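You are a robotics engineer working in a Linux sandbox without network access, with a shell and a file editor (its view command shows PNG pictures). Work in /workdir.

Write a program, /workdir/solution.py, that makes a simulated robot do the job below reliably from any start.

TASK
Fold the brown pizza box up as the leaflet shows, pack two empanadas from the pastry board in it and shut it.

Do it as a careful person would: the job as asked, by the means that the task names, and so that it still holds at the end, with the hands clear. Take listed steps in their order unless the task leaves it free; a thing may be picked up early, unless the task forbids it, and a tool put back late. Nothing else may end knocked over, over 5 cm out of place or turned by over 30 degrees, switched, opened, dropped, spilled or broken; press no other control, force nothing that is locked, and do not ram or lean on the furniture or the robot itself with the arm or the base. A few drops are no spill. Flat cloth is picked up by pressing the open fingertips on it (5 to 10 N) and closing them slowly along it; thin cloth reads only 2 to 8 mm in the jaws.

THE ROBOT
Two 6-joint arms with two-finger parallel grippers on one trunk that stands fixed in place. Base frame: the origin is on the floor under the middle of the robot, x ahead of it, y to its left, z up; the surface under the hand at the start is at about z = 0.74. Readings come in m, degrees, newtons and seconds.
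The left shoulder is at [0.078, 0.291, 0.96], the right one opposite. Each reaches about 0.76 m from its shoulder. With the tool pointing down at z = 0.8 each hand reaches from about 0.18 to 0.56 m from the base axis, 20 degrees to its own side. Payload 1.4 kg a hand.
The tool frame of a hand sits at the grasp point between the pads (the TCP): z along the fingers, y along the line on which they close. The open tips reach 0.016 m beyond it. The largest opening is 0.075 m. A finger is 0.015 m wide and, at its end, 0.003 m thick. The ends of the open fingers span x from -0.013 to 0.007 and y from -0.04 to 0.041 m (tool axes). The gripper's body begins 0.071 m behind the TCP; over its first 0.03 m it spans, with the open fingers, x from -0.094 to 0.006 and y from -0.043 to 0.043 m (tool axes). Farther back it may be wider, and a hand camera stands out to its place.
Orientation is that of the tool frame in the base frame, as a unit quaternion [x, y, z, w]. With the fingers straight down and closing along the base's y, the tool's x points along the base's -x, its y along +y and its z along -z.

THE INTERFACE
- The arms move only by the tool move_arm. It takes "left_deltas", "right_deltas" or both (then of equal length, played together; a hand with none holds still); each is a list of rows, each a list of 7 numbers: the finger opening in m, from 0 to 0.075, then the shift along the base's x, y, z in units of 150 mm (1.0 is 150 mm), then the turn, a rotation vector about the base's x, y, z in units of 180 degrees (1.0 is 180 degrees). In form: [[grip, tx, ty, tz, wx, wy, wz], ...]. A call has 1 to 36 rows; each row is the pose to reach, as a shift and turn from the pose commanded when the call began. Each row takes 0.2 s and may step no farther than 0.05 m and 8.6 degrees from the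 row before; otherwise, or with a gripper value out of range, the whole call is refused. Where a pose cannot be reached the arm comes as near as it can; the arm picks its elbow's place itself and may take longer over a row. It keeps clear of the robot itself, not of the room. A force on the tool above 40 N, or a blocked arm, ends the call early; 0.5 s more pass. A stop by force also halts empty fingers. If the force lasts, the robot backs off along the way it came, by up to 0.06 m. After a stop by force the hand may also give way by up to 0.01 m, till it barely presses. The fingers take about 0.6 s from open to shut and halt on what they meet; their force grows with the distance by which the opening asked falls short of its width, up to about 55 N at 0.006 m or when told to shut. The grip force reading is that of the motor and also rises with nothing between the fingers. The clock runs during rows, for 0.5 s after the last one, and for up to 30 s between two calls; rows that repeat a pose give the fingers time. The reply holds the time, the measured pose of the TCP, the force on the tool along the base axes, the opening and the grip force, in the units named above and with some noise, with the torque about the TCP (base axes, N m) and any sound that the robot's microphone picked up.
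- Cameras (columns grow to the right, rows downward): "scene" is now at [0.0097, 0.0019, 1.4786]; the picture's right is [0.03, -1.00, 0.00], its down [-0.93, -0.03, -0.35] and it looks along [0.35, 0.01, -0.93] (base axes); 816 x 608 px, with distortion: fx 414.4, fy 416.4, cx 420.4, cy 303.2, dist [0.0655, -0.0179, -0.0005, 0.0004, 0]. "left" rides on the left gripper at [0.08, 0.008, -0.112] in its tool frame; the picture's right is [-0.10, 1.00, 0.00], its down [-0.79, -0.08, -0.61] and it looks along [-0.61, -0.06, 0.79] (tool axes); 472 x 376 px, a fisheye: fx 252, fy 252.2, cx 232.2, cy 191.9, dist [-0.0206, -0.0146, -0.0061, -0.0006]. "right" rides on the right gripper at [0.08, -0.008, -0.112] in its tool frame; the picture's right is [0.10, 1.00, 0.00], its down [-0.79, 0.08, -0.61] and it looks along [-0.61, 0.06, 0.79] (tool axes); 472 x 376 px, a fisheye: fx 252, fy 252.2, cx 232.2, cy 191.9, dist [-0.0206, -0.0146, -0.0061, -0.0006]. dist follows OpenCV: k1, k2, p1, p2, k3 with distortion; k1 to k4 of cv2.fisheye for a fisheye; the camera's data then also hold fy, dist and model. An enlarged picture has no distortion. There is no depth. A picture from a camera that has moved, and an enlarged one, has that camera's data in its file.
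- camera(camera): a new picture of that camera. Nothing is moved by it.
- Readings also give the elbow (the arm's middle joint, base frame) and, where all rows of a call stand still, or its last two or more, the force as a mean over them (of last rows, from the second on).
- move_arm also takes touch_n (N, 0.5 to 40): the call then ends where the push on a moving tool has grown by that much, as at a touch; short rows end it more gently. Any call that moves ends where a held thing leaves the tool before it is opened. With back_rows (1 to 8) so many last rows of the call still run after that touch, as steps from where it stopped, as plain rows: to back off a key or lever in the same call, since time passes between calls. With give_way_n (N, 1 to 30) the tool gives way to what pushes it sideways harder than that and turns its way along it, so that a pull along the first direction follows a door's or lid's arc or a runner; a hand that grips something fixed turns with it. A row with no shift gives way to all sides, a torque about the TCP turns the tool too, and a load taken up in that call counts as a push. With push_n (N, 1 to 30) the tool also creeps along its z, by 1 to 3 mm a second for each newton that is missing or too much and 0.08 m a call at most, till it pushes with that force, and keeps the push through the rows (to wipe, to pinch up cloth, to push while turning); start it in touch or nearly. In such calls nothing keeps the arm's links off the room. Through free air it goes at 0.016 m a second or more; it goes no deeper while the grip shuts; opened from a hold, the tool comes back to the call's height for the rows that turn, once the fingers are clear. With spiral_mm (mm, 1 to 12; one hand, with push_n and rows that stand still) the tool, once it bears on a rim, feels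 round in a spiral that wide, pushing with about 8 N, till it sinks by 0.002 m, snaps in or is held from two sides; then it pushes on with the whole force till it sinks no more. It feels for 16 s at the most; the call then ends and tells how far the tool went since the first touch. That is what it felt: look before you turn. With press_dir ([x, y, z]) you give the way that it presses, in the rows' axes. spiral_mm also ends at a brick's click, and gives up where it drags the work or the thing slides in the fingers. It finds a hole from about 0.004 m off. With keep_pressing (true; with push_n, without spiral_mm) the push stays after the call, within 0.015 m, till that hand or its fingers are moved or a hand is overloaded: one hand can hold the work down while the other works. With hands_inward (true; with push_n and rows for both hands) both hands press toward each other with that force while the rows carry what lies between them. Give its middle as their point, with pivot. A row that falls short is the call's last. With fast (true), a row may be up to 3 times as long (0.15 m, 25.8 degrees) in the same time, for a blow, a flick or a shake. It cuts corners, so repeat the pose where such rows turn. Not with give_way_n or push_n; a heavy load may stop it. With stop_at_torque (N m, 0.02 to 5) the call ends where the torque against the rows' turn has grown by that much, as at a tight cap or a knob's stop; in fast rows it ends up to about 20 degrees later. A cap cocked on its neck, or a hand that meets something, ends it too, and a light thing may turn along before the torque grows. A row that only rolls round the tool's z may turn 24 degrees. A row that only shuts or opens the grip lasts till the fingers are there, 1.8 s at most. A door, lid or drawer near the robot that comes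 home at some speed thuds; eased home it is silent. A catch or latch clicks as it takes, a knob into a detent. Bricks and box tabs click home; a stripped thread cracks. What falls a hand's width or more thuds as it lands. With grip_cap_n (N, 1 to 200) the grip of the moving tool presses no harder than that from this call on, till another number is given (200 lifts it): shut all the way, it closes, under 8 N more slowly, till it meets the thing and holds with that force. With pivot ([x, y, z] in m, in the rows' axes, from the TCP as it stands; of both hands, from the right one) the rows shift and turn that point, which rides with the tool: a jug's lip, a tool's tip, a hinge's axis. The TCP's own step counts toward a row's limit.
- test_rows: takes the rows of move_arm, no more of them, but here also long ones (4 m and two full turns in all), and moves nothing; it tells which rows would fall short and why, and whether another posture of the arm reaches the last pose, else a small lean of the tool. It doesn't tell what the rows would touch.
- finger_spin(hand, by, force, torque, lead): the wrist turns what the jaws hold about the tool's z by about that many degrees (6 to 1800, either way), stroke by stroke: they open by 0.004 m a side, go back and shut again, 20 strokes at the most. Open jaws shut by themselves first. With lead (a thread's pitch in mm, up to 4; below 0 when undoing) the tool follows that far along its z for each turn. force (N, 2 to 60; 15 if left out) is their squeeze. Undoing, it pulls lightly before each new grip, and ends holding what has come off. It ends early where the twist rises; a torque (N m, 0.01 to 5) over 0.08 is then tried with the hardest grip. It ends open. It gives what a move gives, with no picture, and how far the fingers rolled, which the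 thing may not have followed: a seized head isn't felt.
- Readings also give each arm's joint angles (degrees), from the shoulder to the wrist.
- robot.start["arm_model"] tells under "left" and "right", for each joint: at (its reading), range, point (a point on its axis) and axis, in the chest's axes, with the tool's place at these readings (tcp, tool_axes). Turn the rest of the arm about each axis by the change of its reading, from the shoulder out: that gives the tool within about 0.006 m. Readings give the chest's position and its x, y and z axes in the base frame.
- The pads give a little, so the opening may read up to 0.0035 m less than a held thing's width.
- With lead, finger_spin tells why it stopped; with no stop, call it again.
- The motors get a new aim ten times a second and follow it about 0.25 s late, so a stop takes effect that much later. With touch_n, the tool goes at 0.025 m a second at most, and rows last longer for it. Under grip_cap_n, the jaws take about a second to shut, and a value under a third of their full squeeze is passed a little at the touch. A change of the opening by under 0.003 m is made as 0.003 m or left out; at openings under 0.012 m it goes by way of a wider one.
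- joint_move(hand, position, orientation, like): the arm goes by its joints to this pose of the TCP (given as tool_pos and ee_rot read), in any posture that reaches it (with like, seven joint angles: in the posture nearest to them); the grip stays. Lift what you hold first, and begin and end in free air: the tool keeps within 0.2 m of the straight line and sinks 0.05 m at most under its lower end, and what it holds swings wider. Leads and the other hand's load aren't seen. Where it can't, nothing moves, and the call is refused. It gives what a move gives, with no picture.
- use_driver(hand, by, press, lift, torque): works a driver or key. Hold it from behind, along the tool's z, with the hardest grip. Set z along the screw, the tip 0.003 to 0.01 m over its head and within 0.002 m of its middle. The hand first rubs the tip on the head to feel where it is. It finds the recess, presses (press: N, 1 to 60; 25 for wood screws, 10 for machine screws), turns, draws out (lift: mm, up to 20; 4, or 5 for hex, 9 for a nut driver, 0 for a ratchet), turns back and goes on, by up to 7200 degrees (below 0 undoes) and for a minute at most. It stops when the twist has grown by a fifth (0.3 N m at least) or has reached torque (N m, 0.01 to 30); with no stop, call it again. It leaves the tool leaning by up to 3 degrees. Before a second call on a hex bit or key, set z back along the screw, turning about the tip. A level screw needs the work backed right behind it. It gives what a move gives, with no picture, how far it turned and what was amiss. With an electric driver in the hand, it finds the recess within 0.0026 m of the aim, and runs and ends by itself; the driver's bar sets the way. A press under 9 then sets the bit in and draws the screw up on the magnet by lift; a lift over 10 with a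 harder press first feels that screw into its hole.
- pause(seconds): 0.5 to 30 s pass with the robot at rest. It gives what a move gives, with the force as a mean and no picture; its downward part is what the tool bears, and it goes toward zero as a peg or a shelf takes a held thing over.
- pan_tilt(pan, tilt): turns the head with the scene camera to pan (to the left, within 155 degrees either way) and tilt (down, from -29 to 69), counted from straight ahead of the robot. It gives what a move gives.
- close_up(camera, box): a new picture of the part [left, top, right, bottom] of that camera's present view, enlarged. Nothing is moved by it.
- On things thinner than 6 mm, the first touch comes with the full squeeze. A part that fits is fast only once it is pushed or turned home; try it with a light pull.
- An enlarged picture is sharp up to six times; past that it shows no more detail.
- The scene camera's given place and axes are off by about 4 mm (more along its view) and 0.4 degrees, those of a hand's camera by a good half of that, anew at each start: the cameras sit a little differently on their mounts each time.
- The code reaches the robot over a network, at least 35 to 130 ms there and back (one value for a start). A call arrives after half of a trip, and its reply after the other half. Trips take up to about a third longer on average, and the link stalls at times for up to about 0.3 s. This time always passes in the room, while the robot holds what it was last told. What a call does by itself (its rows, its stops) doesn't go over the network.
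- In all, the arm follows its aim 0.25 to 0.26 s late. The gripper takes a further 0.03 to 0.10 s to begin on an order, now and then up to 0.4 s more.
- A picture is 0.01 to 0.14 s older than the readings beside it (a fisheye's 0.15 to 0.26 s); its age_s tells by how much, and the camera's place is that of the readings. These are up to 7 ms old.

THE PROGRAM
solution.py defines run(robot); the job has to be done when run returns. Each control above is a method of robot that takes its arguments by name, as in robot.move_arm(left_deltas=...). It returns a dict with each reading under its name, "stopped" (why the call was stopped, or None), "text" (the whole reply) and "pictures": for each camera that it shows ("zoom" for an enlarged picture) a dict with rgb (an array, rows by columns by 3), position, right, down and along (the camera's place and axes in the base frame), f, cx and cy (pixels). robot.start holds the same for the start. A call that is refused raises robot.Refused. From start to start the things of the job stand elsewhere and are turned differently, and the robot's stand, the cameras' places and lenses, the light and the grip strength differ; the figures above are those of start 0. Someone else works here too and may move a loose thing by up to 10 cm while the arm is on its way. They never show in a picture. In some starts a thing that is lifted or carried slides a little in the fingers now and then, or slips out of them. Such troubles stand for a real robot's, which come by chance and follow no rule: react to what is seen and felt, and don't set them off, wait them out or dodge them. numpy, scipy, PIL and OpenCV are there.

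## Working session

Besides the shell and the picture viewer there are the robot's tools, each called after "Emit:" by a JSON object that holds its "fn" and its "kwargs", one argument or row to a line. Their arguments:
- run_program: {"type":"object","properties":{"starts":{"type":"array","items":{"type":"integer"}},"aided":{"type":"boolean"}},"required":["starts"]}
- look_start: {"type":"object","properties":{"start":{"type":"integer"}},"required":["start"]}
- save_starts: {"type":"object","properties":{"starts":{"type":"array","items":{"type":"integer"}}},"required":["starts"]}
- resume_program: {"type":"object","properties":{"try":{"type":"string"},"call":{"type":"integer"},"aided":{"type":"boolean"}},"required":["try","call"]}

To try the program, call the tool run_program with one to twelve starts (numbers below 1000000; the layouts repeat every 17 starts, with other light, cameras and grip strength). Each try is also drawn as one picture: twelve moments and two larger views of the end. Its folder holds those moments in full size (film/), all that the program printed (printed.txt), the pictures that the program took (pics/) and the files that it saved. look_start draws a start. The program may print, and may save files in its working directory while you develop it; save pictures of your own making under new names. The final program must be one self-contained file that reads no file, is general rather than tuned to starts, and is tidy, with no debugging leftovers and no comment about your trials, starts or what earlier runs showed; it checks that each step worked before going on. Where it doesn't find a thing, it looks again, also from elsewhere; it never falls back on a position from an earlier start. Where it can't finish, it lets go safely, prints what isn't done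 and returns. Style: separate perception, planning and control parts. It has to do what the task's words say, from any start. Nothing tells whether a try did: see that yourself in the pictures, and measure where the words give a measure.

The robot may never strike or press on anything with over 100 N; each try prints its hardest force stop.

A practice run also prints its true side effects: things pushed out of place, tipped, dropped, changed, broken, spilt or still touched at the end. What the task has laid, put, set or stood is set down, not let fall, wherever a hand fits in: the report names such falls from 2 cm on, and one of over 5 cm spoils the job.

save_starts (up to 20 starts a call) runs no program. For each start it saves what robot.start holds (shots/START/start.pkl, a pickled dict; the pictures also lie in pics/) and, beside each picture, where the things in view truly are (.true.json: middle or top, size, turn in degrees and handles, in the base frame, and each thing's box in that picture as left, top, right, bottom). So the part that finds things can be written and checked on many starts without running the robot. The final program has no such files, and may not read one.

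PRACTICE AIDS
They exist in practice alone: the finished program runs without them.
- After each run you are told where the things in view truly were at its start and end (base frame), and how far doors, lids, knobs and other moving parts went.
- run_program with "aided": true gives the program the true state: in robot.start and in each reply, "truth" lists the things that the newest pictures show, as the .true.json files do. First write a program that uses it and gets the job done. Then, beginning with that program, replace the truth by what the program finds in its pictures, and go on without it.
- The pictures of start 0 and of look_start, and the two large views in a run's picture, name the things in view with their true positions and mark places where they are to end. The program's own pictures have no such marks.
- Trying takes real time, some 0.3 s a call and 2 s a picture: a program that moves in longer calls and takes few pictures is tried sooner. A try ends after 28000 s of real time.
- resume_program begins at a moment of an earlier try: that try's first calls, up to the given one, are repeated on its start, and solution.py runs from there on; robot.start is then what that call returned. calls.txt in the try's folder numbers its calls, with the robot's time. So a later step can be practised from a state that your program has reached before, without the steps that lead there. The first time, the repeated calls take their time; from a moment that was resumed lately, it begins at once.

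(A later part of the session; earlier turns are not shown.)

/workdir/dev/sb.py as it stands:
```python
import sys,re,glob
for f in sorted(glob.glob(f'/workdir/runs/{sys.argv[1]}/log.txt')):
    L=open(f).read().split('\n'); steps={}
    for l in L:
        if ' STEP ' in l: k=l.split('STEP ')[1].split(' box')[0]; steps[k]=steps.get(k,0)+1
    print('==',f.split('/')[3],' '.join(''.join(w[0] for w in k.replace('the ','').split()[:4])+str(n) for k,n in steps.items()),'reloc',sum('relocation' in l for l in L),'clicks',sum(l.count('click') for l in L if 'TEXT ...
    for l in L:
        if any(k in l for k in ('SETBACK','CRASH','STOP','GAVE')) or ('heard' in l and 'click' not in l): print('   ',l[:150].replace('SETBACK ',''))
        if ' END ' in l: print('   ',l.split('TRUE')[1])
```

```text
truly, at the start (base frame, m): brown pizza box middle [0.488, 0.172, 0.741], turned 32.0 degrees; empanada middle [0.46, -0.153, 0.769], turned 113.0 degrees; brown pizza box inside top [0.488, 0.173, 0.743], turned 32.0 degrees; empanada middle [0.371, -0.18, 0.769], turned 101.0 degrees; new sieve middle [0.46, -0.51, 0.786], turned -90.0 degrees; ring nut middle [0.36, -0.54, 0.75], turned 180.0 degrees; brown pizza box left back ear middle [0.35, 0.201, 0.741], turned to 0.0 degrees (shut 90.0, open 0.0); rusty sieve middle [0.57, -0.43, 0.786], turned -90.0 degrees; brown pizza box left lid wing middle [0.307, 0.288, 0.741], turned to 0.0 degrees (shut 90.0, open 0.0); brown pizza box left side middle [0.401, 0.117, 0.741], turned to 0.0 degrees (shut 90.0, open 0.0); brown pizza box back wall middle [0.437, 0.255, 0.741], turned to -0.0 degrees (shut 90.0, open 0.0); brown pizza box lid middle [0.388, 0.334, 0.741], turned to 0.0 degrees (shut 90.0, open 0.0); brown pizza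 box left front ear middle [0.453, 0.032, 0.741], turned to -0.0 degrees (shut 90.0, open 0.0); brown pizza box lid flap middle [0.342, 0.41, 0.741], turned to 0.0 degrees (shut 90.0, open 0.0); brown pizza box right lid wing middle [0.466, 0.386, 0.741], turned to 0.0 degrees (shut 90.0, open 0.0); brown pizza box right back ear middle [0.525, 0.309, 0.741], turned to 0.0 degrees (shut 90.0, open 0.0)
truly, at the end (base frame, m): brown pizza box middle [0.403, 0.082, 0.741], turned -9.0 degrees; empanada middle [0.433, 0.074, 0.758], turned 84.0 degrees; brown pizza box inside top [0.403, 0.084, 0.743], turned -9.0 degrees; empanada middle [0.371, 0.085, 0.758], turned 85.0 degrees; ring nut middle [0.36, -0.54, 0.75], turned 180.0 degrees; new sieve middle [0.46, -0.51, 0.786], turned -90.0 degrees; rusty sieve middle [0.57, -0.43, 0.786], turned -90.0 degrees; brown pizza box left back ear middle [0.358, 0.164, 0.763], turned to 89.3 degrees (shut 90.0, open 0.0); brown pizza box back wall middle [0.415, 0.159, 0.763], turned to 87.5 degrees (shut 90.0, open 0.0); pastry board middle [0.416, -0.167, 0.747], turned 108.0 degrees; brown pizza box left lid wing middle [0.328, 0.099, 0.765], turned to 90.7 degrees (shut 90.0, open 0.0); brown pizza box left side middle [0.322, 0.095, 0.763], turned to 89.6 degrees (shut 90.0, open 0.0); brown pizza box right back ear middle [0.471, 0.146, 0.763], turned to 89.4 degrees (shut 90.0, open 0.0); brown pizza box lid middle [0.404, 0.089, 0.781], turned to 95.2 degrees (shut 90.0, open 0.0)
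truly, parts that move: brown pizza box left back ear turns from 90 (shut) to 0 (open) degrees: 0 at the start, -38.3 to 172 on the way, 89.3 at the end; brown pizza box left lid wing turns from 90 (shut) to 0 (open) degrees: 0 at the start, 0 to 172 on the way, 90.7 at the end; brown pizza box left side turns from 90 (shut) to 0 (open) degrees: 0 at the start, 0 to 149.8 on the way, 89.6 at the end; brown pizza box back wall turns from 90 (shut) to 0 (open) degrees: -0 at the start, -0.7 to 90.6 on the way, 87.5 at the end; brown pizza box lid turns from 90 (shut) to 0 (open) degrees: 0 at the start, -0.1 to 95.2 on the way, 95.2 at the end; brown pizza box left front ear turns from 90 (shut) to 0 (open) degrees: -0 at the start, -38.4 to 172 on the way, 89.5 at the end; brown pizza box lid flap turns from 90 (shut) to 0 (open) degrees: 0 at the start, 0 to 107.2 on the way, 84.5 at the end; brown pizza box right lid wing turns from 90 (shut) to 0 (open) degrees: 0 at the start, 0 to 172 on the way, 90.1 at the end

start 110: the program ran to its end; ended at 1226 s after 983 calls; force stops 0; side effects: none; picture: runs/103_start110/film.png
truly, at the start (base frame, m): brown pizza box middle [0.459, 0.096, 0.741], turned -12.0 degrees; empanada middle [0.572, -0.232, 0.769], turned -106.0 degrees; brown pizza box inside top [0.46, 0.098, 0.743], turned -12.0 degrees; empanada middle [0.48, -0.217, 0.769], turned -94.0 degrees; brown pizza box left side middle [0.358, 0.117, 0.741], turned to 0.0 degrees (shut 90.0, open 0.0); brown pizza box left back ear middle [0.379, 0.213, 0.741], turned to 0.0 degrees (shut 90.0, open 0.0); brown pizza box left front ear middle [0.338, 0.019, 0.741], turned to -0.0 degrees (shut 90.0, open 0.0); ring nut middle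 [0.41, -0.54, 0.75], turned 180.0 degrees; brown pizza box back wall middle [0.479, 0.192, 0.741], turned to -0.0 degrees (shut 90.0, open 0.0); brown pizza box front wall middle [0.439, 0.0, 0.741], turned to -0.0 degrees (shut 90.0, open 0.0); brown pizza box wall top middle [0.434, -0.025, 0.741], turned to -0.0 degrees (shut 90.0, open 0.0); brown pizza box left lid wing middle [0.408, 0.305, 0.741], turned to 0.0 degrees (shut 90.0, open 0.0); new sieve middle [0.51, -0.51, 0.786], turned -90.0 degrees; brown pizza box inner wall middle [0.429, -0.049, 0.741], turned to 0.0 degrees (shut 90.0, open 0.0); brown pizza box lid middle [0.498, 0.283, 0.741], turned to 0.0 degrees (shut 90.0, open 0.0); brown pizza box right side middle [0.56, 0.075, 0.741], turned to 0.0 degrees (shut 90.0, open 0.0)
truly, at the end (base frame, m): brown pizza box middle [0.442, 0.07, 0.741], turned -10.0 degrees; empanada middle [0.47, 0.068, 0.758], turned -101.0 degrees; brown pizza box inside top [0.443, 0.072, 0.743], turned -10.0 degrees; empanada middle [0.411, 0.085, 0.758], turned -94.0 degrees; ring nut middle [0.41, -0.54, 0.75], turned 180.0 degrees; new sieve middle [0.51, -0.51, 0.786], turned -90.0 degrees; brown pizza box left back ear middle [0.398, 0.152, 0.763], turned to 89.4 degrees (shut 90.0, open 0.0); rusty sieve middle [0.62, -0.43, 0.786], turned -90.0 degrees; pastry board middle [0.526, -0.225, 0.747], turned -99.0 degrees; brown pizza box back wall middle [0.455, 0.146, 0.763], turned to 88.1 degrees (shut 90.0, open 0.0); brown pizza box left lid wing middle [0.367, 0.088, 0.765], turned to 89.9 degrees (shut 90.0, open 0.0); brown pizza box left side middle [0.362, 0.084, 0.763], turned to 89.5 degrees (shut 90.0, open 0.0)
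truly, parts that move: brown pizza box left side turns from 90 (shut) to 0 (open) degrees: 0 at the start, 0 to 159.7 on the way, 89.5 at the end; brown pizza box left back ear turns from 90 (shut) to 0 (open) degrees: 0 at the start, -73.4 to 172 on the way, 89.4 at the end; brown pizza box left front ear turns from 90 (shut) to 0 (open) degrees: -0 at the start, -73.4 to 172 on the way, 89.5 at the end; brown pizza box back wall turns from 90 (shut) to 0 (open) degrees: -0 at the start, -0.8 to 90.6 on the way, 88.1 at the end; brown pizza box front wall turns from 90 (shut) to 0 (open) degrees: -0 at the start, -0.1 to 91.1 on the way, 89.3 at the end; brown pizza box wall top turns from 90 (shut) to 0 (open) degrees: -0 at the start, -0.1 to 98.3 on the way, 86 at the end; brown pizza box left lid wing turns from 90 (shut) to 0 (open) degrees: 0 at the start, 0 to 172 on the way, 89.9 at the end; brown pizza box inner wall turns from 90 (shut) to 0 (open) degrees: 0 at the start, -0.6 to 108.6 on the way, 93.1 at the end

start 112: the program ran to its end; ended at 1393 s after 1067 calls; force stops 0; side effects: none; picture: runs/103_start112/film.png
truly, at the start (base frame, m): brown pizza box middle [0.322, 0.086, 0.741], turned 1.0 degrees; empanada middle [0.257, -0.206, 0.769], turned 95.0 degrees; brown pizza box inside top [0.322, 0.088, 0.743], turned 1.0 degrees; empanada middle [0.348, -0.188, 0.769], turned 107.0 degrees; brown pizza box back wall middle [0.32, 0.184, 0.741], turned to -0.0 degrees (shut 90.0, open 0.0); rusty sieve middle [0.42, -0.33, 0.786], turned -90.0 degrees; brown pizza box left side middle [0.219, 0.083, 0.741], turned to 0.0 degrees (shut 90.0, open 0.0); brown pizza box right side middle [0.425, 0.088, 0.741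], turned to 0.0 degrees (shut 90.0, open 0.0); brown pizza box front wall middle [0.325, -0.012, 0.741], turned to -0.0 degrees (shut 90.0, open 0.0); pastry board middle [0.302, -0.197, 0.747], turned 102.0 degrees; brown pizza box left back ear middle [0.217, 0.181, 0.741], turned to 0.0 degrees (shut 90.0, open 0.0); brown pizza box wall top middle [0.325, -0.037, 0.741], turned to -0.0 degrees (shut 90.0, open 0.0); brown pizza box right back ear middle [0.423, 0.186, 0.741], turned to 0.0 degrees (shut 90.0, open 0.0); brown pizza box left front ear middle [0.222, -0.017, 0.741], turned to -0.0 degrees (shut 90.0, open 0.0); brown pizza box right front ear middle [0.428, -0.012, 0.741], turned to -0.0 degrees (shut 90.0, open 0.0); brown pizza box inner wall middle [0.326, -0.062, 0.741], turned to 0.0 degrees (shut 90.0, open 0.0)
truly, at the end (base frame, m): brown pizza box middle [0.383, 0.09, 0.741], turned -9.0 degrees; empanada middle [0.416, 0.083, 0.758], turned 83.0 degrees; brown pizza box inside top [0.383, 0.091, 0.743], turned -9.0 degrees; empanada middle [0.353, 0.101, 0.758], turned 83.0 degrees; new sieve middle [0.31, -0.41, 0.786], turned -90.0 degrees; ring nut middle [0.21, -0.44, 0.75], turned -180.0 degrees; rusty sieve middle [0.42, -0.33, 0.786], turned -90.0 degrees; pastry board middle [0.302, -0.197, 0.747], turned 102.0 degrees; brown pizza box left back ear middle [0.339, 0.171, 0.763], turned to 90.7 degrees (shut 90.0, open 0.0); scrap tray middle [0.31, -0.75, 0.755], turned -90.0 degrees; brown pizza box back wall middle [0.396, 0.166, 0.763], turned to 87.9 degrees (shut 90.0, open 0.0); brown pizza box left lid wing middle [0.308, 0.107, 0.765], turned to 91.2 degrees (shut 90.0, open 0.0); brown pizza box left side middle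 [0.303, 0.103, 0.763], turned to 89.6 degrees (shut 90.0, open 0.0); leaflet middle [0.659, -0.398, 0.873], turned -84.0 degrees; brown pizza box right back ear middle [0.452, 0.152, 0.763], turned to 89.9 degrees (shut 90.0, open 0.0); brown pizza box lid middle [0.384, 0.096, 0.781], turned to 94.7 degrees (shut 90.0, open 0.0)
truly, parts that move: brown pizza box back wall turns from 90 (shut) to 0 (open) degrees: -0 at the start, -0.6 to 90.7 on the way, 87.9 at the end; brown pizza box left side turns from 90 (shut) to 0 (open) degrees: 0 at the start, 0 to 147.5 on the way, 89.6 at the end; brown pizza box right side turns from 90 (shut) to 0 (open) degrees: 0 at the start, 0 to 153.2 on the way, 89.5 at the end; brown pizza box front wall turns from 90 (shut) to 0 (open) degrees: -0 at the start, -0.1 to 90.7 on the way, 89.4 at the end; brown pizza box left back ear turns from 90 (shut) to 0 (open) degrees: 0 at the start, -30 to 172 on the way, 90.7 at the end; brown pizza box wall top turns from 90 (shut) to 0 (open) degrees: -0 at the start, -0.1 to 97.7 on the way, 83 at the end; brown pizza box right back ear turns from 90 (shut) to 0 (open) degrees: 0 at the start, -50.5 to 172 on the way, 89.9 at the end; brown pizza box left front ear turns from 90 (shut) to 0 (open) degrees: -0 at the start, -30.1 to 170.7 on the way, 89.5 at the end

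start 114: the program ran to its end; ended at 1395 s after 1086 calls; force stops 1, the hardest at 40 N; side effects: none; picture: runs/103_start114/film.png
truly, at the start (base frame, m): brown pizza box middle [0.333, 0.183, 0.741], turned -6.0 degrees; empanada middle [0.339, -0.156, 0.769], turned 23.0 degrees; brown pizza box inside top [0.333, 0.185, 0.743], turned -6.0 degrees; empanada middle [0.386, -0.237, 0.769], turned 35.0 degrees; brown pizza box front wall middle [0.324, 0.086, 0.741], turned to -0.0 degrees (shut 90.0, open 0.0); brown pizza box wall top middle [0.321, 0.061, 0.741], turned to -0.0 degrees (shut 90.0, open 0.0); brown pizza box inner wall middle [0.319, 0.036, 0.741], turned to 0.0 degrees (shut 90.0, open 0.0); brown pizza box left front ear middle [0.221, 0.093, 0.741], turned to -0.0 degrees (shut 90.0, open 0.0); brown pizza box left side middle [0.23, 0.193, 0.741], turned to 0.0 degrees (shut 90.0, open 0.0); brown pizza box right front ear middle [0.426, 0.074, 0.741], turned to -0.0 degrees (shut 90.0, open 0.0); pastry board middle [0.363, -0.196, 0.747], turned 30.0 degrees; brown pizza box right side middle [0.436, 0.173, 0.741], turned to 0.0 degrees (shut 90.0, open 0.0); brown pizza box back wall middle [0.343, 0.281, 0.741], turned to -0.0 degrees (shut 90.0, open 0.0); brown pizza box left back ear middle [0.24, 0.29, 0.741], turned to 0.0 degrees (shut 90.0, open 0.0); brown pizza box right back ear middle [0.445, 0.271, 0.741], turned to 0.0 degrees (shut 90.0, open 0.0); brown pizza box lid middle [0.352, 0.374, 0.741], turned to 0.0 degrees (shut 90.0, open 0.0)
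truly, at the end (base frame, m): brown pizza box middle [0.42, 0.097, 0.741], turned -4.0 degrees; empanada middle [0.448, 0.087, 0.758], turned 75.0 degrees; brown pizza box inside top [0.42, 0.099, 0.743], turned -4.0 degrees; empanada middle [0.384, 0.097, 0.758], turned 87.0 degrees; new sieve middle [0.36, -0.46, 0.786], turned -90.0 degrees; ring nut middle [0.26, -0.49, 0.75], turned 180.0 degrees; rusty sieve middle [0.47, -0.38, 0.786], turned -90.0 degrees; brown pizza box left lid wing middle [0.345, 0.169, 0.842], turned to 82.2 degrees (shut 90.0, open 0.0); brown pizza box lid flap middle [0.424, 0.159, 0.929], turned to -15.4 degrees (shut 90.0, open 0.0); brown pizza box lid middle [0.425, 0.18, 0.844], turned to 55.8 degrees (shut 90.0, open 0.0); pastry board middle [0.363, -0.197, 0.747], turned 30.0 degrees; brown pizza box left back ear middle [0.367, 0.174, 0.764], turned to 90.1 degrees (shut 90.0, open 0.0); brown pizza box back wall middle [0.426, 0.187, 0.758], turned to 50.9 degrees (shut 90.0, open 0.0); brown pizza box right lid wing middle [0.503, 0.158, 0.842], turned to 82.2 degrees (shut 90.0, open 0.0); brown pizza box left side middle [0.338, 0.103, 0.763], turned to 88.5 degrees (shut 90.0, open 0.0); brown pizza box right back ear middle [0.482, 0.167, 0.764], turned to 87.5 degrees (shut 90.0, open 0.0)
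truly, parts that move: brown pizza box front wall turns from 90 (shut) to 0 (open) degrees: -0 at the start, -0.1 to 91.6 on the way, 89.4 at the end; brown pizza box wall top turns from 90 (shut) to 0 (open) degrees: -0 at the start, -0.1 to 98.3 on the way, 82.5 at the end; brown pizza box inner wall turns from 90 (shut) to 0 (open) degrees: 0 at the start, -0.3 to 109.6 on the way, 96.5 at the end; brown pizza box left front ear turns from 90 (shut) to 0 (open) degrees: -0 at the start, -44.1 to 172 on the way, 89.9 at the end; brown pizza box left side turns from 90 (shut) to 0 (open) degrees: 0 at the start, 0 to 151.4 on the way, 88.5 at the end; brown pizza box right front ear turns from 90 (shut) to 0 (open) degrees: -0 at the start, -75.7 to 171.2 on the way, 89.6 at the end; brown pizza box right side turns from 90 (shut) to 0 (open) degrees: 0 at the start, 0 to 160.1 on the way, 88.5 at the end; brown pizza box back wall turns from 90 (shut) to 0 (open) degrees: -0 at the start, -0.1 to 90.6 on the way, 50.9 at the end
Gave up: could not shut the lid. Not done: shut the lid.

start 116: the program ran to its end; ended at 1248 s after 998 calls; force stops 0; side effects: none; picture: runs/103_start116/film.png
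truly, at the start (base frame, m): brown pizza box middle [0.478, 0.168, 0.741], turned -5.0 degrees; empanada middle [0.427, -0.139, 0.769], turned 91.0 degrees; brown pizza box inside top [0.478, 0.17, 0.743], turned -5.0 degrees; empanada middle [0.519, -0.126, 0.769], turned 103.0 degrees; pastry board middle [0.473, -0.133, 0.747], turned 98.0 degrees; brown pizza box left side middle [0.375, 0.178, 0.741], turned to 0.0 degrees (shut 90.0, open 0.0); brown pizza box left front ear middle [0.366, 0.078, 0.741], turned to -0.0 degrees (shut 90.0, open 0.0); brown pizza box left back ear middle [0.384, 0.275, 0.741], turned to 0.0 degrees (shut 90.0, open 0.0); brown pizza box inner wall middle [0.464, 0.021, 0.741], turned to 0.0 degrees (shut 90.0, open 0.0); brown pizza box front wall middle [0.469, 0.07, 0.741], turned to -0.0 degrees (shut 90.0, open 0.0); brown pizza box wall top middle [0.466, 0.046, 0.741], turned to -0.0 degrees (shut 90.0, open 0.0); brown pizza box back wall middle [0.487, 0.266, 0.741], turned to -0.0 degrees (shut 90.0, open 0.0); brown pizza box left lid wing middle [0.403, 0.37, 0.741], turned to 0.0 degrees (shut 90.0, open 0.0); brown pizza box right front ear middle [0.571, 0.059, 0.741], turned to -0.0 degrees (shut 90.0, open 0.0); new sieve middle [0.51, -0.46, 0.786], turned -90.0 degrees; brown pizza box right side middle [0.58, 0.159, 0.741], turned to 0.0 degrees (shut 90.0, open 0.0)
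truly, at the end (base frame, m): brown pizza box middle [0.437, 0.05, 0.741], turned -7.0 degrees; empanada middle [0.464, 0.043, 0.758], turned 86.0 degrees; brown pizza box inside top [0.437, 0.052, 0.743], turned -7.0 degrees; empanada middle [0.409, 0.07, 0.758], turned 80.0 degrees; ring nut middle [0.41, -0.49, 0.75], turned 180.0 degrees; new sieve middle [0.51, -0.46, 0.786], turned -90.0 degrees; brown pizza box left back ear middle [0.388, 0.13, 0.763], turned to 89.3 degrees (shut 90.0, open 0.0); rusty sieve middle [0.62, -0.38, 0.786], turned -90.0 degrees; brown pizza box back wall middle [0.446, 0.128, 0.763], turned to 86.8 degrees (shut 90.0, open 0.0); pastry board middle [0.473, -0.133, 0.747], turned 98.0 degrees
truly, parts that move: brown pizza box left side turns from 90 (shut) to 0 (open) degrees: 0 at the start, 0 to 159.8 on the way, 89 at the end; brown pizza box left front ear turns from 90 (shut) to 0 (open) degrees: -0 at the start, -73.6 to 172 on the way, 89.5 at the end; brown pizza box left back ear turns from 90 (shut) to 0 (open) degrees: 0 at the start, -73.6 to 172 on the way, 89.3 at the end; brown pizza box inner wall turns from 90 (shut) to 0 (open) degrees: 0 at the start, -0.3 to 107.9 on the way, 93.1 at the end; brown pizza box front wall turns from 90 (shut) to 0 (open) degrees: -0 at the start, -0.1 to 90.8 on the way, 89.3 at the end; brown pizza box wall top turns from 90 (shut) to 0 (open) degrees: -0 at the start, -0.1 to 98.5 on the way, 85.9 at the end; brown pizza box back wall turns from 90 (shut) to 0 (open) degrees: -0 at the start, -0.5 to 90.6 on the way, 86.8 at the end; brown pizza box left lid wing turns from 90 (shut) to 0 (open) degrees: 0 at the start, 0 to 172 on the way, 89.7 at the end

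start 118: the program ran to its end; ended at 1062 s after 938 calls; force stops 1, the hardest at 52 N; side effects: none; picture: runs/103_start118/film.png
truly, at the start (base frame, m): brown pizza box middle [0.387, 0.152, 0.741], turned -6.0 degrees; empanada middle [0.333, -0.188, 0.769], turned 117.0 degrees; brown pizza box inside top [0.387, 0.153, 0.743], turned -6.0 degrees; empanada middle [0.41, -0.136, 0.769], turned 129.0 degrees; new sieve middle [0.36, -0.46, 0.786], turned -90.0 degrees; brown pizza box left side middle [0.285, 0.163, 0.741], turned to 0.0 degrees (shut 90.0, open 0.0); ring nut middle [0.26, -0.49, 0.75], turned 180.0 degrees; brown pizza box back wall middle [0.398, 0.249, 0.741], turned to -0.0 degrees (shut 90.0, open 0.0); brown pizza box left back ear middle [0.295, 0.26, 0.741], turned to 0.0 degrees (shut 90.0, open 0.0); brown pizza box front wall middle [0.377, 0.054, 0.741], turned to -0.0 degrees (shut 90.0, open 0.0); brown pizza box right side middle [0.49, 0.141, 0.741], turned to 0.0 degrees (shut 90.0, open 0.0); brown pizza box left front ear middle [0.274, 0.063, 0.741], turned to -0.0 degrees (shut 90.0, open 0.0); brown pizza box wall top middle [0.374, 0.029, 0.741], turned to -0.0 degrees (shut 90.0, open 0.0); brown pizza box right back ear middle [0.5, 0.238, 0.741], turned to 0.0 degrees (shut 90.0, open 0.0); brown pizza box inner wall middle [0.372, 0.005, 0.741], turned to 0.0 degrees (shut 90.0, open 0.0); brown pizza box lid middle [0.408, 0.342, 0.741], turned to 0.0 degrees (shut 90.0, open 0.0)
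truly, at the end (base frame, m): brown pizza box middle [0.379, 0.153, 0.742], turned -4.0 degrees; empanada middle [0.333, -0.188, 0.769], turned 117.0 degrees; brown pizza box inside top [0.379, 0.154, 0.743], turned -4.0 degrees; empanada middle [0.41, -0.136, 0.769], turned 129.0 degrees; new sieve middle [0.36, -0.46, 0.786], turned -90.0 degrees; ring nut middle [0.26, -0.49, 0.75], turned 180.0 degrees; brown pizza box left lid wing middle [0.298, 0.352, 0.742], turned to 0.1 degrees (shut 90.0, open 0.0); brown pizza box lid flap middle [0.397, 0.432, 0.742], turned to 0.0 degrees (shut 90.0, open 0.0); rusty sieve middle [0.47, -0.38, 0.786], turned -90.0 degrees; brown pizza box lid middle [0.391, 0.344, 0.742], turned to 0.0 degrees (shut 90.0, open 0.0); brown pizza box left back ear middle [0.326, 0.23, 0.763], turned to 87.7 degrees (shut 90.0, open 0.0); brown pizza box back wall middle [0.385, 0.251, 0.741], turned to -0.0 degrees (shut 90.0, open 0.0); brown pizza box right lid wing middle [0.484, 0.34, 0.742], turned to 0.1 degrees (shut 90.0, open 0.0); brown pizza box right back ear middle [0.44, 0.223, 0.763], turned to 88.5 degrees (shut 90.0, open 0.0); brown pizza box left side middle [0.297, 0.158, 0.763], turned to 89.9 degrees (shut 90.0, open 0.0); pastry board middle [0.372, -0.162, 0.747], turned 124.0 degrees
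truly, parts that move: brown pizza box left side turns from 90 (shut) to 0 (open) degrees: 0 at the start, 0 to 160.4 on the way, 89.9 at the end; brown pizza box back wall turns from 90 (shut) to 0 (open) degrees: -0 at the start, -0 to 4.1 on the way, -0 at the end; brown pizza box left back ear turns from 90 (shut) to 0 (open) degrees: 0 at the start, -76.7 to 172 on the way, 87.7 at the end; brown pizza box front wall turns from 90 (shut) to 0 (open) degrees: -0 at the start, -0.1 to 92.5 on the way, 89.3 at the end; brown pizza box right side turns from 90 (shut) to 0 (open) degrees: 0 at the start, 0 to 147.5 on the way, 89.9 at the end; brown pizza box left front ear turns from 90 (shut) to 0 (open) degrees: -0 at the start, -76.7 to 164.2 on the way, 89.5 at the end; brown pizza box wall top turns from 90 (shut) to 0 (open) degrees: -0 at the start, -0.1 to 94.5 on the way, 89.9 at the end; brown pizza box right back ear turns from 90 (shut) to 0 (open) degrees: 0 at the start, -30.2 to 172 on the way, 88.5 at the end
Gave up: could not fold the front wall over and click its tabs in. Not done: fold the front wall over and click its tabs in; bend the lid's far wing up; bend the lid's near wing up; bend the lid's flap up; crease the back wall; pack two empanadas; shut the lid.
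```

```bash
cd /workdir; python3 dev/sb.py '103*' | cut -c1-260
```

```text
== 103_start103 rfs2 rns2 fnbe1 fnfe1 ffbe1 fffe1 sns1 ffwo3 blfw4 blnw6 blfu3 cbw1 pte2 sl1 reloc 4 clicks 2
    705 912s bend the lid's near wing up left hand would fall short: row 2, 3 (row 2: the arm would meet the robot's body; short by 0.006 m and 2.
     BW=87 FBE=89 FFE=90 FS=90 FW=90 FL=84 W=89 IW=92 L=95 NBE=89 NFE=90 NS=90 NW=90 WT=88 |385,97,4
== 103_start104 rfs2 rns2 fnbe1 fnfe1 ffbe1 fffe1 sfs1 ffwo3 blfw3 blnw3 blfu3 cbw1 pte2 sl1 reloc 4 clicks 2
    522 686s STOP stopped in row 6 (right hand): the held thing left the tool; the commanded pose is now the measured one
    564 722s STOP stopped in row 4 (right hand): the held thing left the tool; the commanded pose is now the measured one
     BW=87 FBE=89 FFE=90 FS=90 FW=92 FL=84 W=89 IW=100 L=95 NBE=89 NFE=90 NS=90 NW=91 WT=79 |403,53,-8
== 103_start105 rfs3 rns3 fnbe1 fnfe1 ffbe1 fffe1 sfs1 sns1 ffwo3 blfw5 blnw3 blfu4 cbw1 pte2 sl1 reloc 3 clicks 2
     BW=87 FBE=89 FFE=90 FS=90 FW=92 FL=87 W=89 IW=93 L=92 NBE=89 NFE=90 NS=90 NW=91 WT=86 |404,86,2
== 103_start106 rfs2 rns4 fnbe1 fnfe1 ffbe1 fffe1 sfs1 ffwo3 blfw3 blnw3 blfu3 cbw1 pte2 sl1 reloc 3 clicks 2
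    208 244s STOP stopped in row 6 (left hand): the force on the tool passed its limit at 40 N (the readings are from after the stop); the commanded pose 
    208 244s raise the near side stopped in row 6 (left hand): the force on the tool passed its limit at 40 N (the readings are from after the sto
    231 273s STOP stopped in row 6 (right hand): the force on the tool passed its limit at 40 N (the readings are from after the stop); the commanded pose
    231 273s raise the near side stopped in row 6 (right hand): the force on the tool passed its limit at 40 N (the readings are from after the st
     BW=87 FBE=89 FFE=90 FS=90 FW=88 FL=84 W=89 IW=94 L=95 NBE=89 NFE=90 NS=90 NW=90 WT=86 |401,88,0
== 103_start107 rfs3 rns2 fnbe1 fnfe1 ffbe1 fffe1 sfs1 ffwo6 blfw3 blnw3 blfu3 cbw1 pte5 sl1 reloc 5 clicks 2
    551 712s fold the front wall over and click its tabs in the fingers slipped off the wall
    574 743s fold the front wall over and click its tabs in the right hand cannot reach
    886 1157s pack two empanadas right hand would fall short: row 32, 33 (row 32: joint 4 at its end (1 is at the shoulder); short by 0.002 m and 
     BW=87 FBE=90 FFE=90 FS=90 FW=92 FL=84 W=89 IW=92 L=95 NBE=89 NFE=90 NS=90 NW=91 WT=87 |427,90,-12
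== 103_start108 rfs2 rns4 fnbe1 fnfe1 ffbe1 fffe1 sfs1 ffwo3 blfw4 blnw3 blfu4 cbw1 pte2 sl1 reloc 5 clicks 2
    271 320s raise the near side the side does not go over
    296 354s STOP stopped in row 6 (left hand): the force on the tool passed its limit at 40 N (the readings are from after the stop); the commanded pose 
    296 354s raise the near side stopped in row 6 (left hand): the force on the tool passed its limit at 40 N (the readings are from after the sto
     BW=87 FBE=89 FFE=90 FS=90 FW=89 FL=84 W=89 IW=93 L=95 NBE=89 NFE=90 NS=90 NW=91 WT=86 |448,98,-8
== 103_start109 rfs2 rns2 fnbe1 fnfe1 ffbe1 fffe1 sfs1 sns1 ffwo5 blfw5 blnw3 blfu3 cbw1 pte2 sl1 reloc 5 clicks 2
    527 672s fold the front wall over and click its tabs in the fingers slipped off the wall
     BW=88 FBE=89 FFE=90 FS=90 FW=90 FL=84 W=89 IW=98 L=95 NBE=89 NFE=90 NS=90 NW=91 WT=81 |403,82,-9
== 103_start110 rfs2 rns2 fnbe1 fnfe1 ffbe1 fffe1 sfs1 sns1 ffwo3 blfw4 blnw3 blfu4 cbw1 pte2 sl1 reloc 4 clicks 2
     BW=88 FBE=89 FFE=90 FS=90 FW=90 FL=85 W=89 IW=93 L=95 NBE=89 NFE=90 NS=90 NW=90 WT=86 |442,70,-10
== 103_start112 rfs2 rns3 fnbe1 fnfe1 ffbe1 fffe1 sfs1 sns1 ffwo5 blfw4 blnw3 blfu4 cbw1 pte2 sl1 reloc 6 clicks 2
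    261 333s raise the near side the fingers slipped off the side
    560 775s fold the front wall over and click its tabs in the fingers slipped off the wall
     BW=88 FBE=90 FFE=90 FS=90 FW=90 FL=85 W=89 IW=96 L=95 NBE=91 NFE=90 NS=90 NW=91 WT=83 |383,90,-9
== 103_start114 rfs3 rns2 fnbe1 fnfe1 ffbe1 fffe1 sns1 ffwo3 blfw5 blnw3 blfu2 cbw1 pte2 sl6 reloc 3 clicks 2
    741 986s STOP stopped in row 15 (left hand): the force on the tool passed its limit at 40 N (the readings are from after the stop); the commanded pose
    741 986s bend the lid's near wing up stopped in row 15 (left hand): the force on the tool passed its limit at 40 N (the readings are from afte
    968 1242s shut the lid a wing is caught on a side
    988 1270s shut the lid the box is not where it was
    1016 1303s shut the lid a wing is caught on a side
    1046 1342s shut the lid a wing is caught on a side
    1076 1380s shut the lid a wing is caught on a side
     BW=51 FBE=88 FFE=90 FS=88 FW=82 FL=-15 W=89 IW=96 L=56 NBE=90 NFE=90 NS=88 NW=82 WT=82 |420,97,-4
== 103_start116 rfs2 rns2 fnbe1 fnfe1 ffbe1 fffe1 sfs1 sns1 ffwo3 blfw3 blnw3 blfu3 cbw1 pte3 sl1 reloc 5 clicks 2
    449 604s straighten the near side right hand would fall short: row 9, 10 (row 9: the arm would meet the other arm; short by 0.005 m and 0.0 de
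    886 1142s STOP stopped in row 7 (right hand): the held thing left the tool; the commanded pose is now the measured one
    886 1142s pack two empanadas the empanada slipped
     BW=87 FBE=89 FFE=90 FS=89 FW=89 FL=88 W=89 IW=93 L=91 NBE=89 NFE=90 NS=89 NW=90 WT=86 |437,50,-7
== 103_start118 rfs3 rns2 fnbe1 fnfe1 ffbe1 fffe1 ffwo10 reloc 2 clicks 0
    425 545s fold the front wall over and click its tabs in the right hand cannot reach
    489 627s fold the front wall over and click its tabs in the fingers slipped off the wall
    516 661s STOP stopped in row 2 (right hand): the force on the tool passed its limit at 52 N (the readings are from after the stop); the commanded pose
    516 661s fold the front wall over and click its tabs in stopped in row 2 (right hand): the force on the tool passed its limit at 52 N (the rea
    614 758s STOP stopped in row 5 (right hand): the held thing left the tool; the commanded pose is now the measured one
    642 780s STOP stopped in row 5 (right hand): the held thing left the tool; the commanded pose is now the measured one
     FBE=88 FFE=90 FS=90 W=89 IW=89 NBE=88 NFE=90 NS=90 WT=90 |379,153,-4
```

```bash
cd /workdir; n=$(grep -n "STEP shut" runs/103_start114/log.txt | head -1 | cut -d: -f1); sed -n "$n,\$p" runs/103_start114/log.txt | grep -v "PIN" | cut -c1-190 | head -70
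```

```text
894 1162s STEP shut the lid box [403.8  95.6   0.6] BW=27 FBE=88 FFE=88 FS=90 FW=94 FL=47 W=90 IW=102 NBE=88 NFE=88 NS=90 NW=94 WT=95 TRUE BW=31 FBE=88 FFE=90 FS=91 FW=93 FL=26 W=89 IW=97 NB
894 1162s strokes (LidPush(left, 180, [ 0. 32.]), Tuck(right, 180, [  0. -15.]))
897 1167s GLANCE RIGHT [401.3  94.6   1.8]  err[ 1.3 -0.4 -0.2]
899 1169s    Tuck r tip [ -1.1 -85.   32.3] goal [  0 -82  32] F [0 0 0] R9 o0  |400,95,2
904 1173s GLANCE LEFT [403.1  76.1   2.2]  err[  3.1 -18.9   0.2]
906 1175s    LidPush l tip [ -2.4 251.   60.4] goal [  0 252  61] F [0 0 0] R2 o0 BW=33 FL=27 |400,95,2
908 1180s    LidPush l tip [ -1.4   3.5 130.4] goal [  0   4 136] F [ 0 -1 -1] R4 o0 BW=91 FL=31 L=46 |400,95,2
910 1182s    LidPush l tip [ -2.2 -23.  101.5] goal [  0 -23 106] F [ 0 -1 -1] R5 o0 L=64 |400,95,2
912 1185s    LidPush l tip [ 1.5 26.1 70.6] goal [ 0 27 70] F [ 0  0 -2] R6 o0 BW=90 FBE=90 FL=29 L=70 |400,95,2
914 1187s    LidPush l tip [ 1.7 26.3 70.4] goal [ 0 27 70] F [ 0  0 -2] R4 o0  |400,95,2
916 1188s    LidPush l tip [ 1.7 26.3 70.5] goal [ 0 27 70] F [ 0  0 -2] R6 o0  |400,95,2
918 1190s    Tuck r tip [ -0.6 -95.8  69.6] goal [  0 -97  70] F [0 0 0] R11 o0 FL=23 L=71 |401,95,2
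923 1193s    Tuck r tip [ -2.6 -93.3  62.5] goal [  0 -80  68] F [0 1 0] R12 o0 BW=86 FL=28 L=76 |401,95,2
923 1193s    LidPush l tip [ 1.  27.4 68.2] goal [ 0 27 70] F [ 0 -1 -2] R4 o0  |401,95,2
925 1194s    Tuck r tip [ -2.6 -89.3  49.8] goal [  0 -67  60] F [0 2 0] R17 o0 BW=85 FL=49 L=77 |401,95,2
925 1194s    LidPush l tip [ 1.3 28.3 67.9] goal [ 0 27 70] F [ 0 -2 -3] R5 o0  |401,95,2
927 1196s    Tuck r tip [ -2.2 -75.5  41.7] goal [  0 -56  54] F [0 3 0] R14 o0 FL=70 L=78 |401,102,2
927 1196s    LidPush l tip [ 1.6 29.6 67.9] goal [ 0 27 70] F [ 0 -2 -3] R5 o0  |401,102,2
929 1198s    Tuck r tip [ -2.5 -72.3  41.8] goal [  0 -55  54] F [0 4 0] R17 o0  |400,106,2
929 1198s    LidPush l tip [ 1.9 29.4 68.2] goal [ 0 27 70] F [ 0 -3 -3] R7 o0  |400,106,2
931 1199s    Tuck r tip [ -2.3 -72.1  42.2] goal [  0 -55  54] F [0 5 0] R7 o0  |400,106,2
931 1199s    LidPush l tip [ 2.  29.8 68.2] goal [ 0 27 70] F [ 0 -3 -3] R7 o0  |400,106,2
933 1201s    Tuck r tip [ -1.5 -73.9  42.9] goal [  0 -59  55] F [0 3 0] R10 o0 BW=87 FL=68 L=77 |400,106,2
933 1201s    LidPush l tip [ 2.  28.4 67.1] goal [ 0 26 66] F [ 0 -2 -3] R10 o0  |400,106,2
935 1202s    Tuck r tip [ -1.8 -78.2  43.5] goal [  0 -60  56] F [0 3 0] R11 o0 BW=86 FL=55 L=80 |400,106,2
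935 1202s    LidPush l tip [ 1.8 28.4 65.4] goal [ 0 24 62] F [ 0 -2 -5] R13 o0  |400,106,2
937 1204s    Tuck r tip [ -1.9 -79.1  53.6] goal [  0 -60  57] F [0 3 0] R7 o0 BW=87 FW=92 FL=-38 L=93 |400,112,2
937 1204s    LidPush l tip [ 1.9 29.  47.2] goal [ 0 23 57] F [ 0 -2 -8] R9 o0  |400,112,2
939 1206s    Tuck r tip [   2.5 -108.7   80.4] goal [   0 -110   75] F [0 0 0] R11 o0 FL=-42 |400,110,2
941 1209s    LidPush l tip [ 3.2 27.2 46. ] goal [ 0 21 48] F [  0  -2 -16] R22 o0 FL=-51 L=94 |400,110,2
943 1212s    LidPush l tip [  1.5  25.8 107.1] goal [  0  23 107] F [0 0 0] R5 o0 BW=80 FL=-18 L=64 |400,106,2
948 1220s LOOK [402.8 106.8   1.6] BW:88/51! L:7/56! err[ 2.8  0.8 -0.4]
948 1220s STEP shut the lid box [402.8 106.8   1.6] BW=88 FBE=88 FFE=88 FS=90 FW=94 FL=50 W=90 IW=102 L=7 NBE=88 NFE=88 NS=90 NW=94 WT=95 TRUE BW=51 FBE=88 FFE=90 FS=91 FW=92 FL=-18 W=89 IW=
948 1220s strokes (LidPush(left, 180, [ 0. 32.]), Tuck(right, 180, [  0. -15.]))
951 1225s GLANCE RIGHT [401.8 108.1   2.2]  err[1.8 2.1 0.2]
953 1227s    Tuck r tip [  0.9 -84.   30.4] goal [  0 -82  32] F [0 0 0] R7 o0 BW=51 FBE=88 L=56 NBE=88 |400,107,2
958 1231s GLANCE LEFT [404.2 125.2   1.4]  err[ 4.2 17.2 -0.6]
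960 1233s    LidPush l tip [  0.4  94.  161.5] goal [  0  93 163] F [0 0 0] R3 o0  |400,108,2
962 1236s    LidPush l tip [ -3.6   7.1 139.8] goal [  0   4 136] F [ 0 -1 -1] R9 o0 BW=59 FBE=89 L=66 NS=90 |400,108,2
964 1238s    LidPush l tip [ -2.3  -5.6 136.9] goal [  0 -23 106] F [ 0 -1 -1] R25 o0 BW=63 FBE=102 FS=89 FW=87 W=91 L=65 NS=89 NW=87 |402,103,2
966 1240s    LidPush l tip [ -1.9 -11.2 135.4] goal [  0 -23 106] F [ 0 -1 -3] R24 o0 BW=67 FBE=116 FW=84 L=64 NW=84 |402,103,2
968 1242s    LidPush l tip [ -1.5 -14.9 134.3] goal [  0 -23 106] F [ 0 -1 -5] R23 o0 BW=69 FBE=124 FS=89 FW=83 L=62 NW=83 |402,103,2
968 1242s SETBACK shut the lid a wing is caught on a side
977 1258s LOOK [405.1 106.8   1.8] BW:85/50! L:10/55! err[ 3.1  0.8 -0.2]
978 1258s empanadas [(([434.5,  98.2]), (743.0), 82), (([374.6, 101.8]), (743.0), 92)] TRUE [(([431., 100., 758.]), 81), (([367., 103., 758.]), 92)]
978 1258s STEP shut the lid box [405.1 106.8   1.8] BW=85 FBE=88 FFE=88 FS=90 FW=94 FL=50 W=90 IW=102 L=10 NBE=88 NFE=88 NS=90 NW=94 WT=95 TRUE BW=50 FBE=88 FFE=90 FS=89 FW=83 FL=-17 W=89 IW
978 1258s strokes (LidPush(left, 180, [ 0. 24.]), Tuck(right, 180, [  0. -21.]))
981 1263s GLANCE RIGHT [403.3 107.3   2.6]  err[1.3 1.3 0.6]
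983 1265s    Tuck r tip [  1.2 -82.7  30.8] goal [  0 -82  32] F [0 0 0] R10 o0 BW=50 FBE=87 W=89 L=55 NBE=90 |402,108,2
988 1270s lost ((0.9602331162152897), (0.8178122517639362)) [ 0.6 23.   0. ]
988 1270s SETBACK shut the lid the box is not where it was
995 1281s LOOK [405.4 112.3   2.3] BW:83/50! L:12/55! err[3.4 2.3 0.3]
996 1281s empanadas [(([435. , 102.3]), (743.0), 84), (([374.6, 106.8]), (743.0), 92)] TRUE [(([432., 105., 758.]), 82), (([367., 108., 758.]), 93)]
996 1281s STEP shut the lid box [405.4 112.3   2.3] BW=83 FBE=88 FFE=88 FS=90 FW=94 FL=50 W=90 IW=102 L=12 NBE=88 NFE=88 NS=90 NW=94 WT=95 TRUE BW=50 FBE=87 FFE=90 FS=89 FW=83 FL=-17 W=89 IW
996 1281s strokes (LidPush(left, 180, [ 0. 40.]), Tuck(right, 180, [-12. -15.]))
999 1286s GLANCE RIGHT [404.3 110.8   1.9]  err[ 2.3  0.8 -0.1]
1001 1288s    Tuck r tip [ -4.8 -83.4  33.4] goal [  0 -82  32] F [0 0 0] R8 o0  |402,111,3
1006 1292s GLANCE LEFT [405.3 126.7   1.7]  err[ 2.3 14.7 -1.3]
1008 1294s    LidPush l tip [  0.3  98.7 161.7] goal [  0  96 163] F [0 0 0] R2 o0 FL=-17 |403,112,3
1010 1297s    LidPush l tip [ -3.1   7.4 140.6] goal [  0   4 136] F [ 0 -1 -1] R12 o0 BW=59 FW=83 L=66 NBE=92 NW=83 |403,111,3
1012 1299s    LidPush l tip [  3.5 -14.8 137.7] goal [  0 -23 106] F [ 0 -1 -1] R22 o0 BW=63 W=91 L=65 NBE=105 NFE=91 |410,95,2
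1014 1301s    LidPush l tip [  3.7 -21.1 136. ] goal [  0 -23 106] F [ 0 -1 -3] R20 o0 BW=66 L=64 NBE=119 |410,95,2
1016 1303s    LidPush l tip [  3.9 -24.3 135.4] goal [  0 -23 106] F [ 0 -1 -5] R21 o0 BW=68 FW=82 L=63 NBE=125 NW=82 |410,95,2
1016 1303s SETBACK shut the lid a wing is caught on a side
1025 1319s LOOK [411.7 103.6   2.1] BW:86/50! L:9/55! err[3.7 1.6 0.1]
1026 1319s empanadas [(([441.6,  93.1]), (743.0), 84), (([381.7,  98.2]), (743.0), 92)] TRUE [(([438.,  96., 758.]), 82), (([373.,  99., 758.]), 93)]
1026 1319s STEP shut the lid box [411.7 103.6   2.1] BW=86 FBE=88 FFE=88 FS=90 FW=94 FL=50 W=90 IW=102 L=9 NBE=88 NFE=88 NS=90 NW=94 WT=95 TRUE BW=50 FBE=88 FFE=90 FS=88 FW=82 FL=-17 W=89 IW
1026 1319s strokes (LidPush(left, 150, [ 0. 32.]), Tuck(right, 180, [-12. -21.]))
1029 1324s GLANCE RIGHT [410.1 103.1   2.4]  err[2.1 1.1 0.4]
1031 1326s    Tuck r tip [  2.3 -83.1  32.9] goal [  0 -82  32] F [0 0 0] R8 o0 BW=50 W=89 L=55 NBE=90 NFE=90 |409,104,2
```

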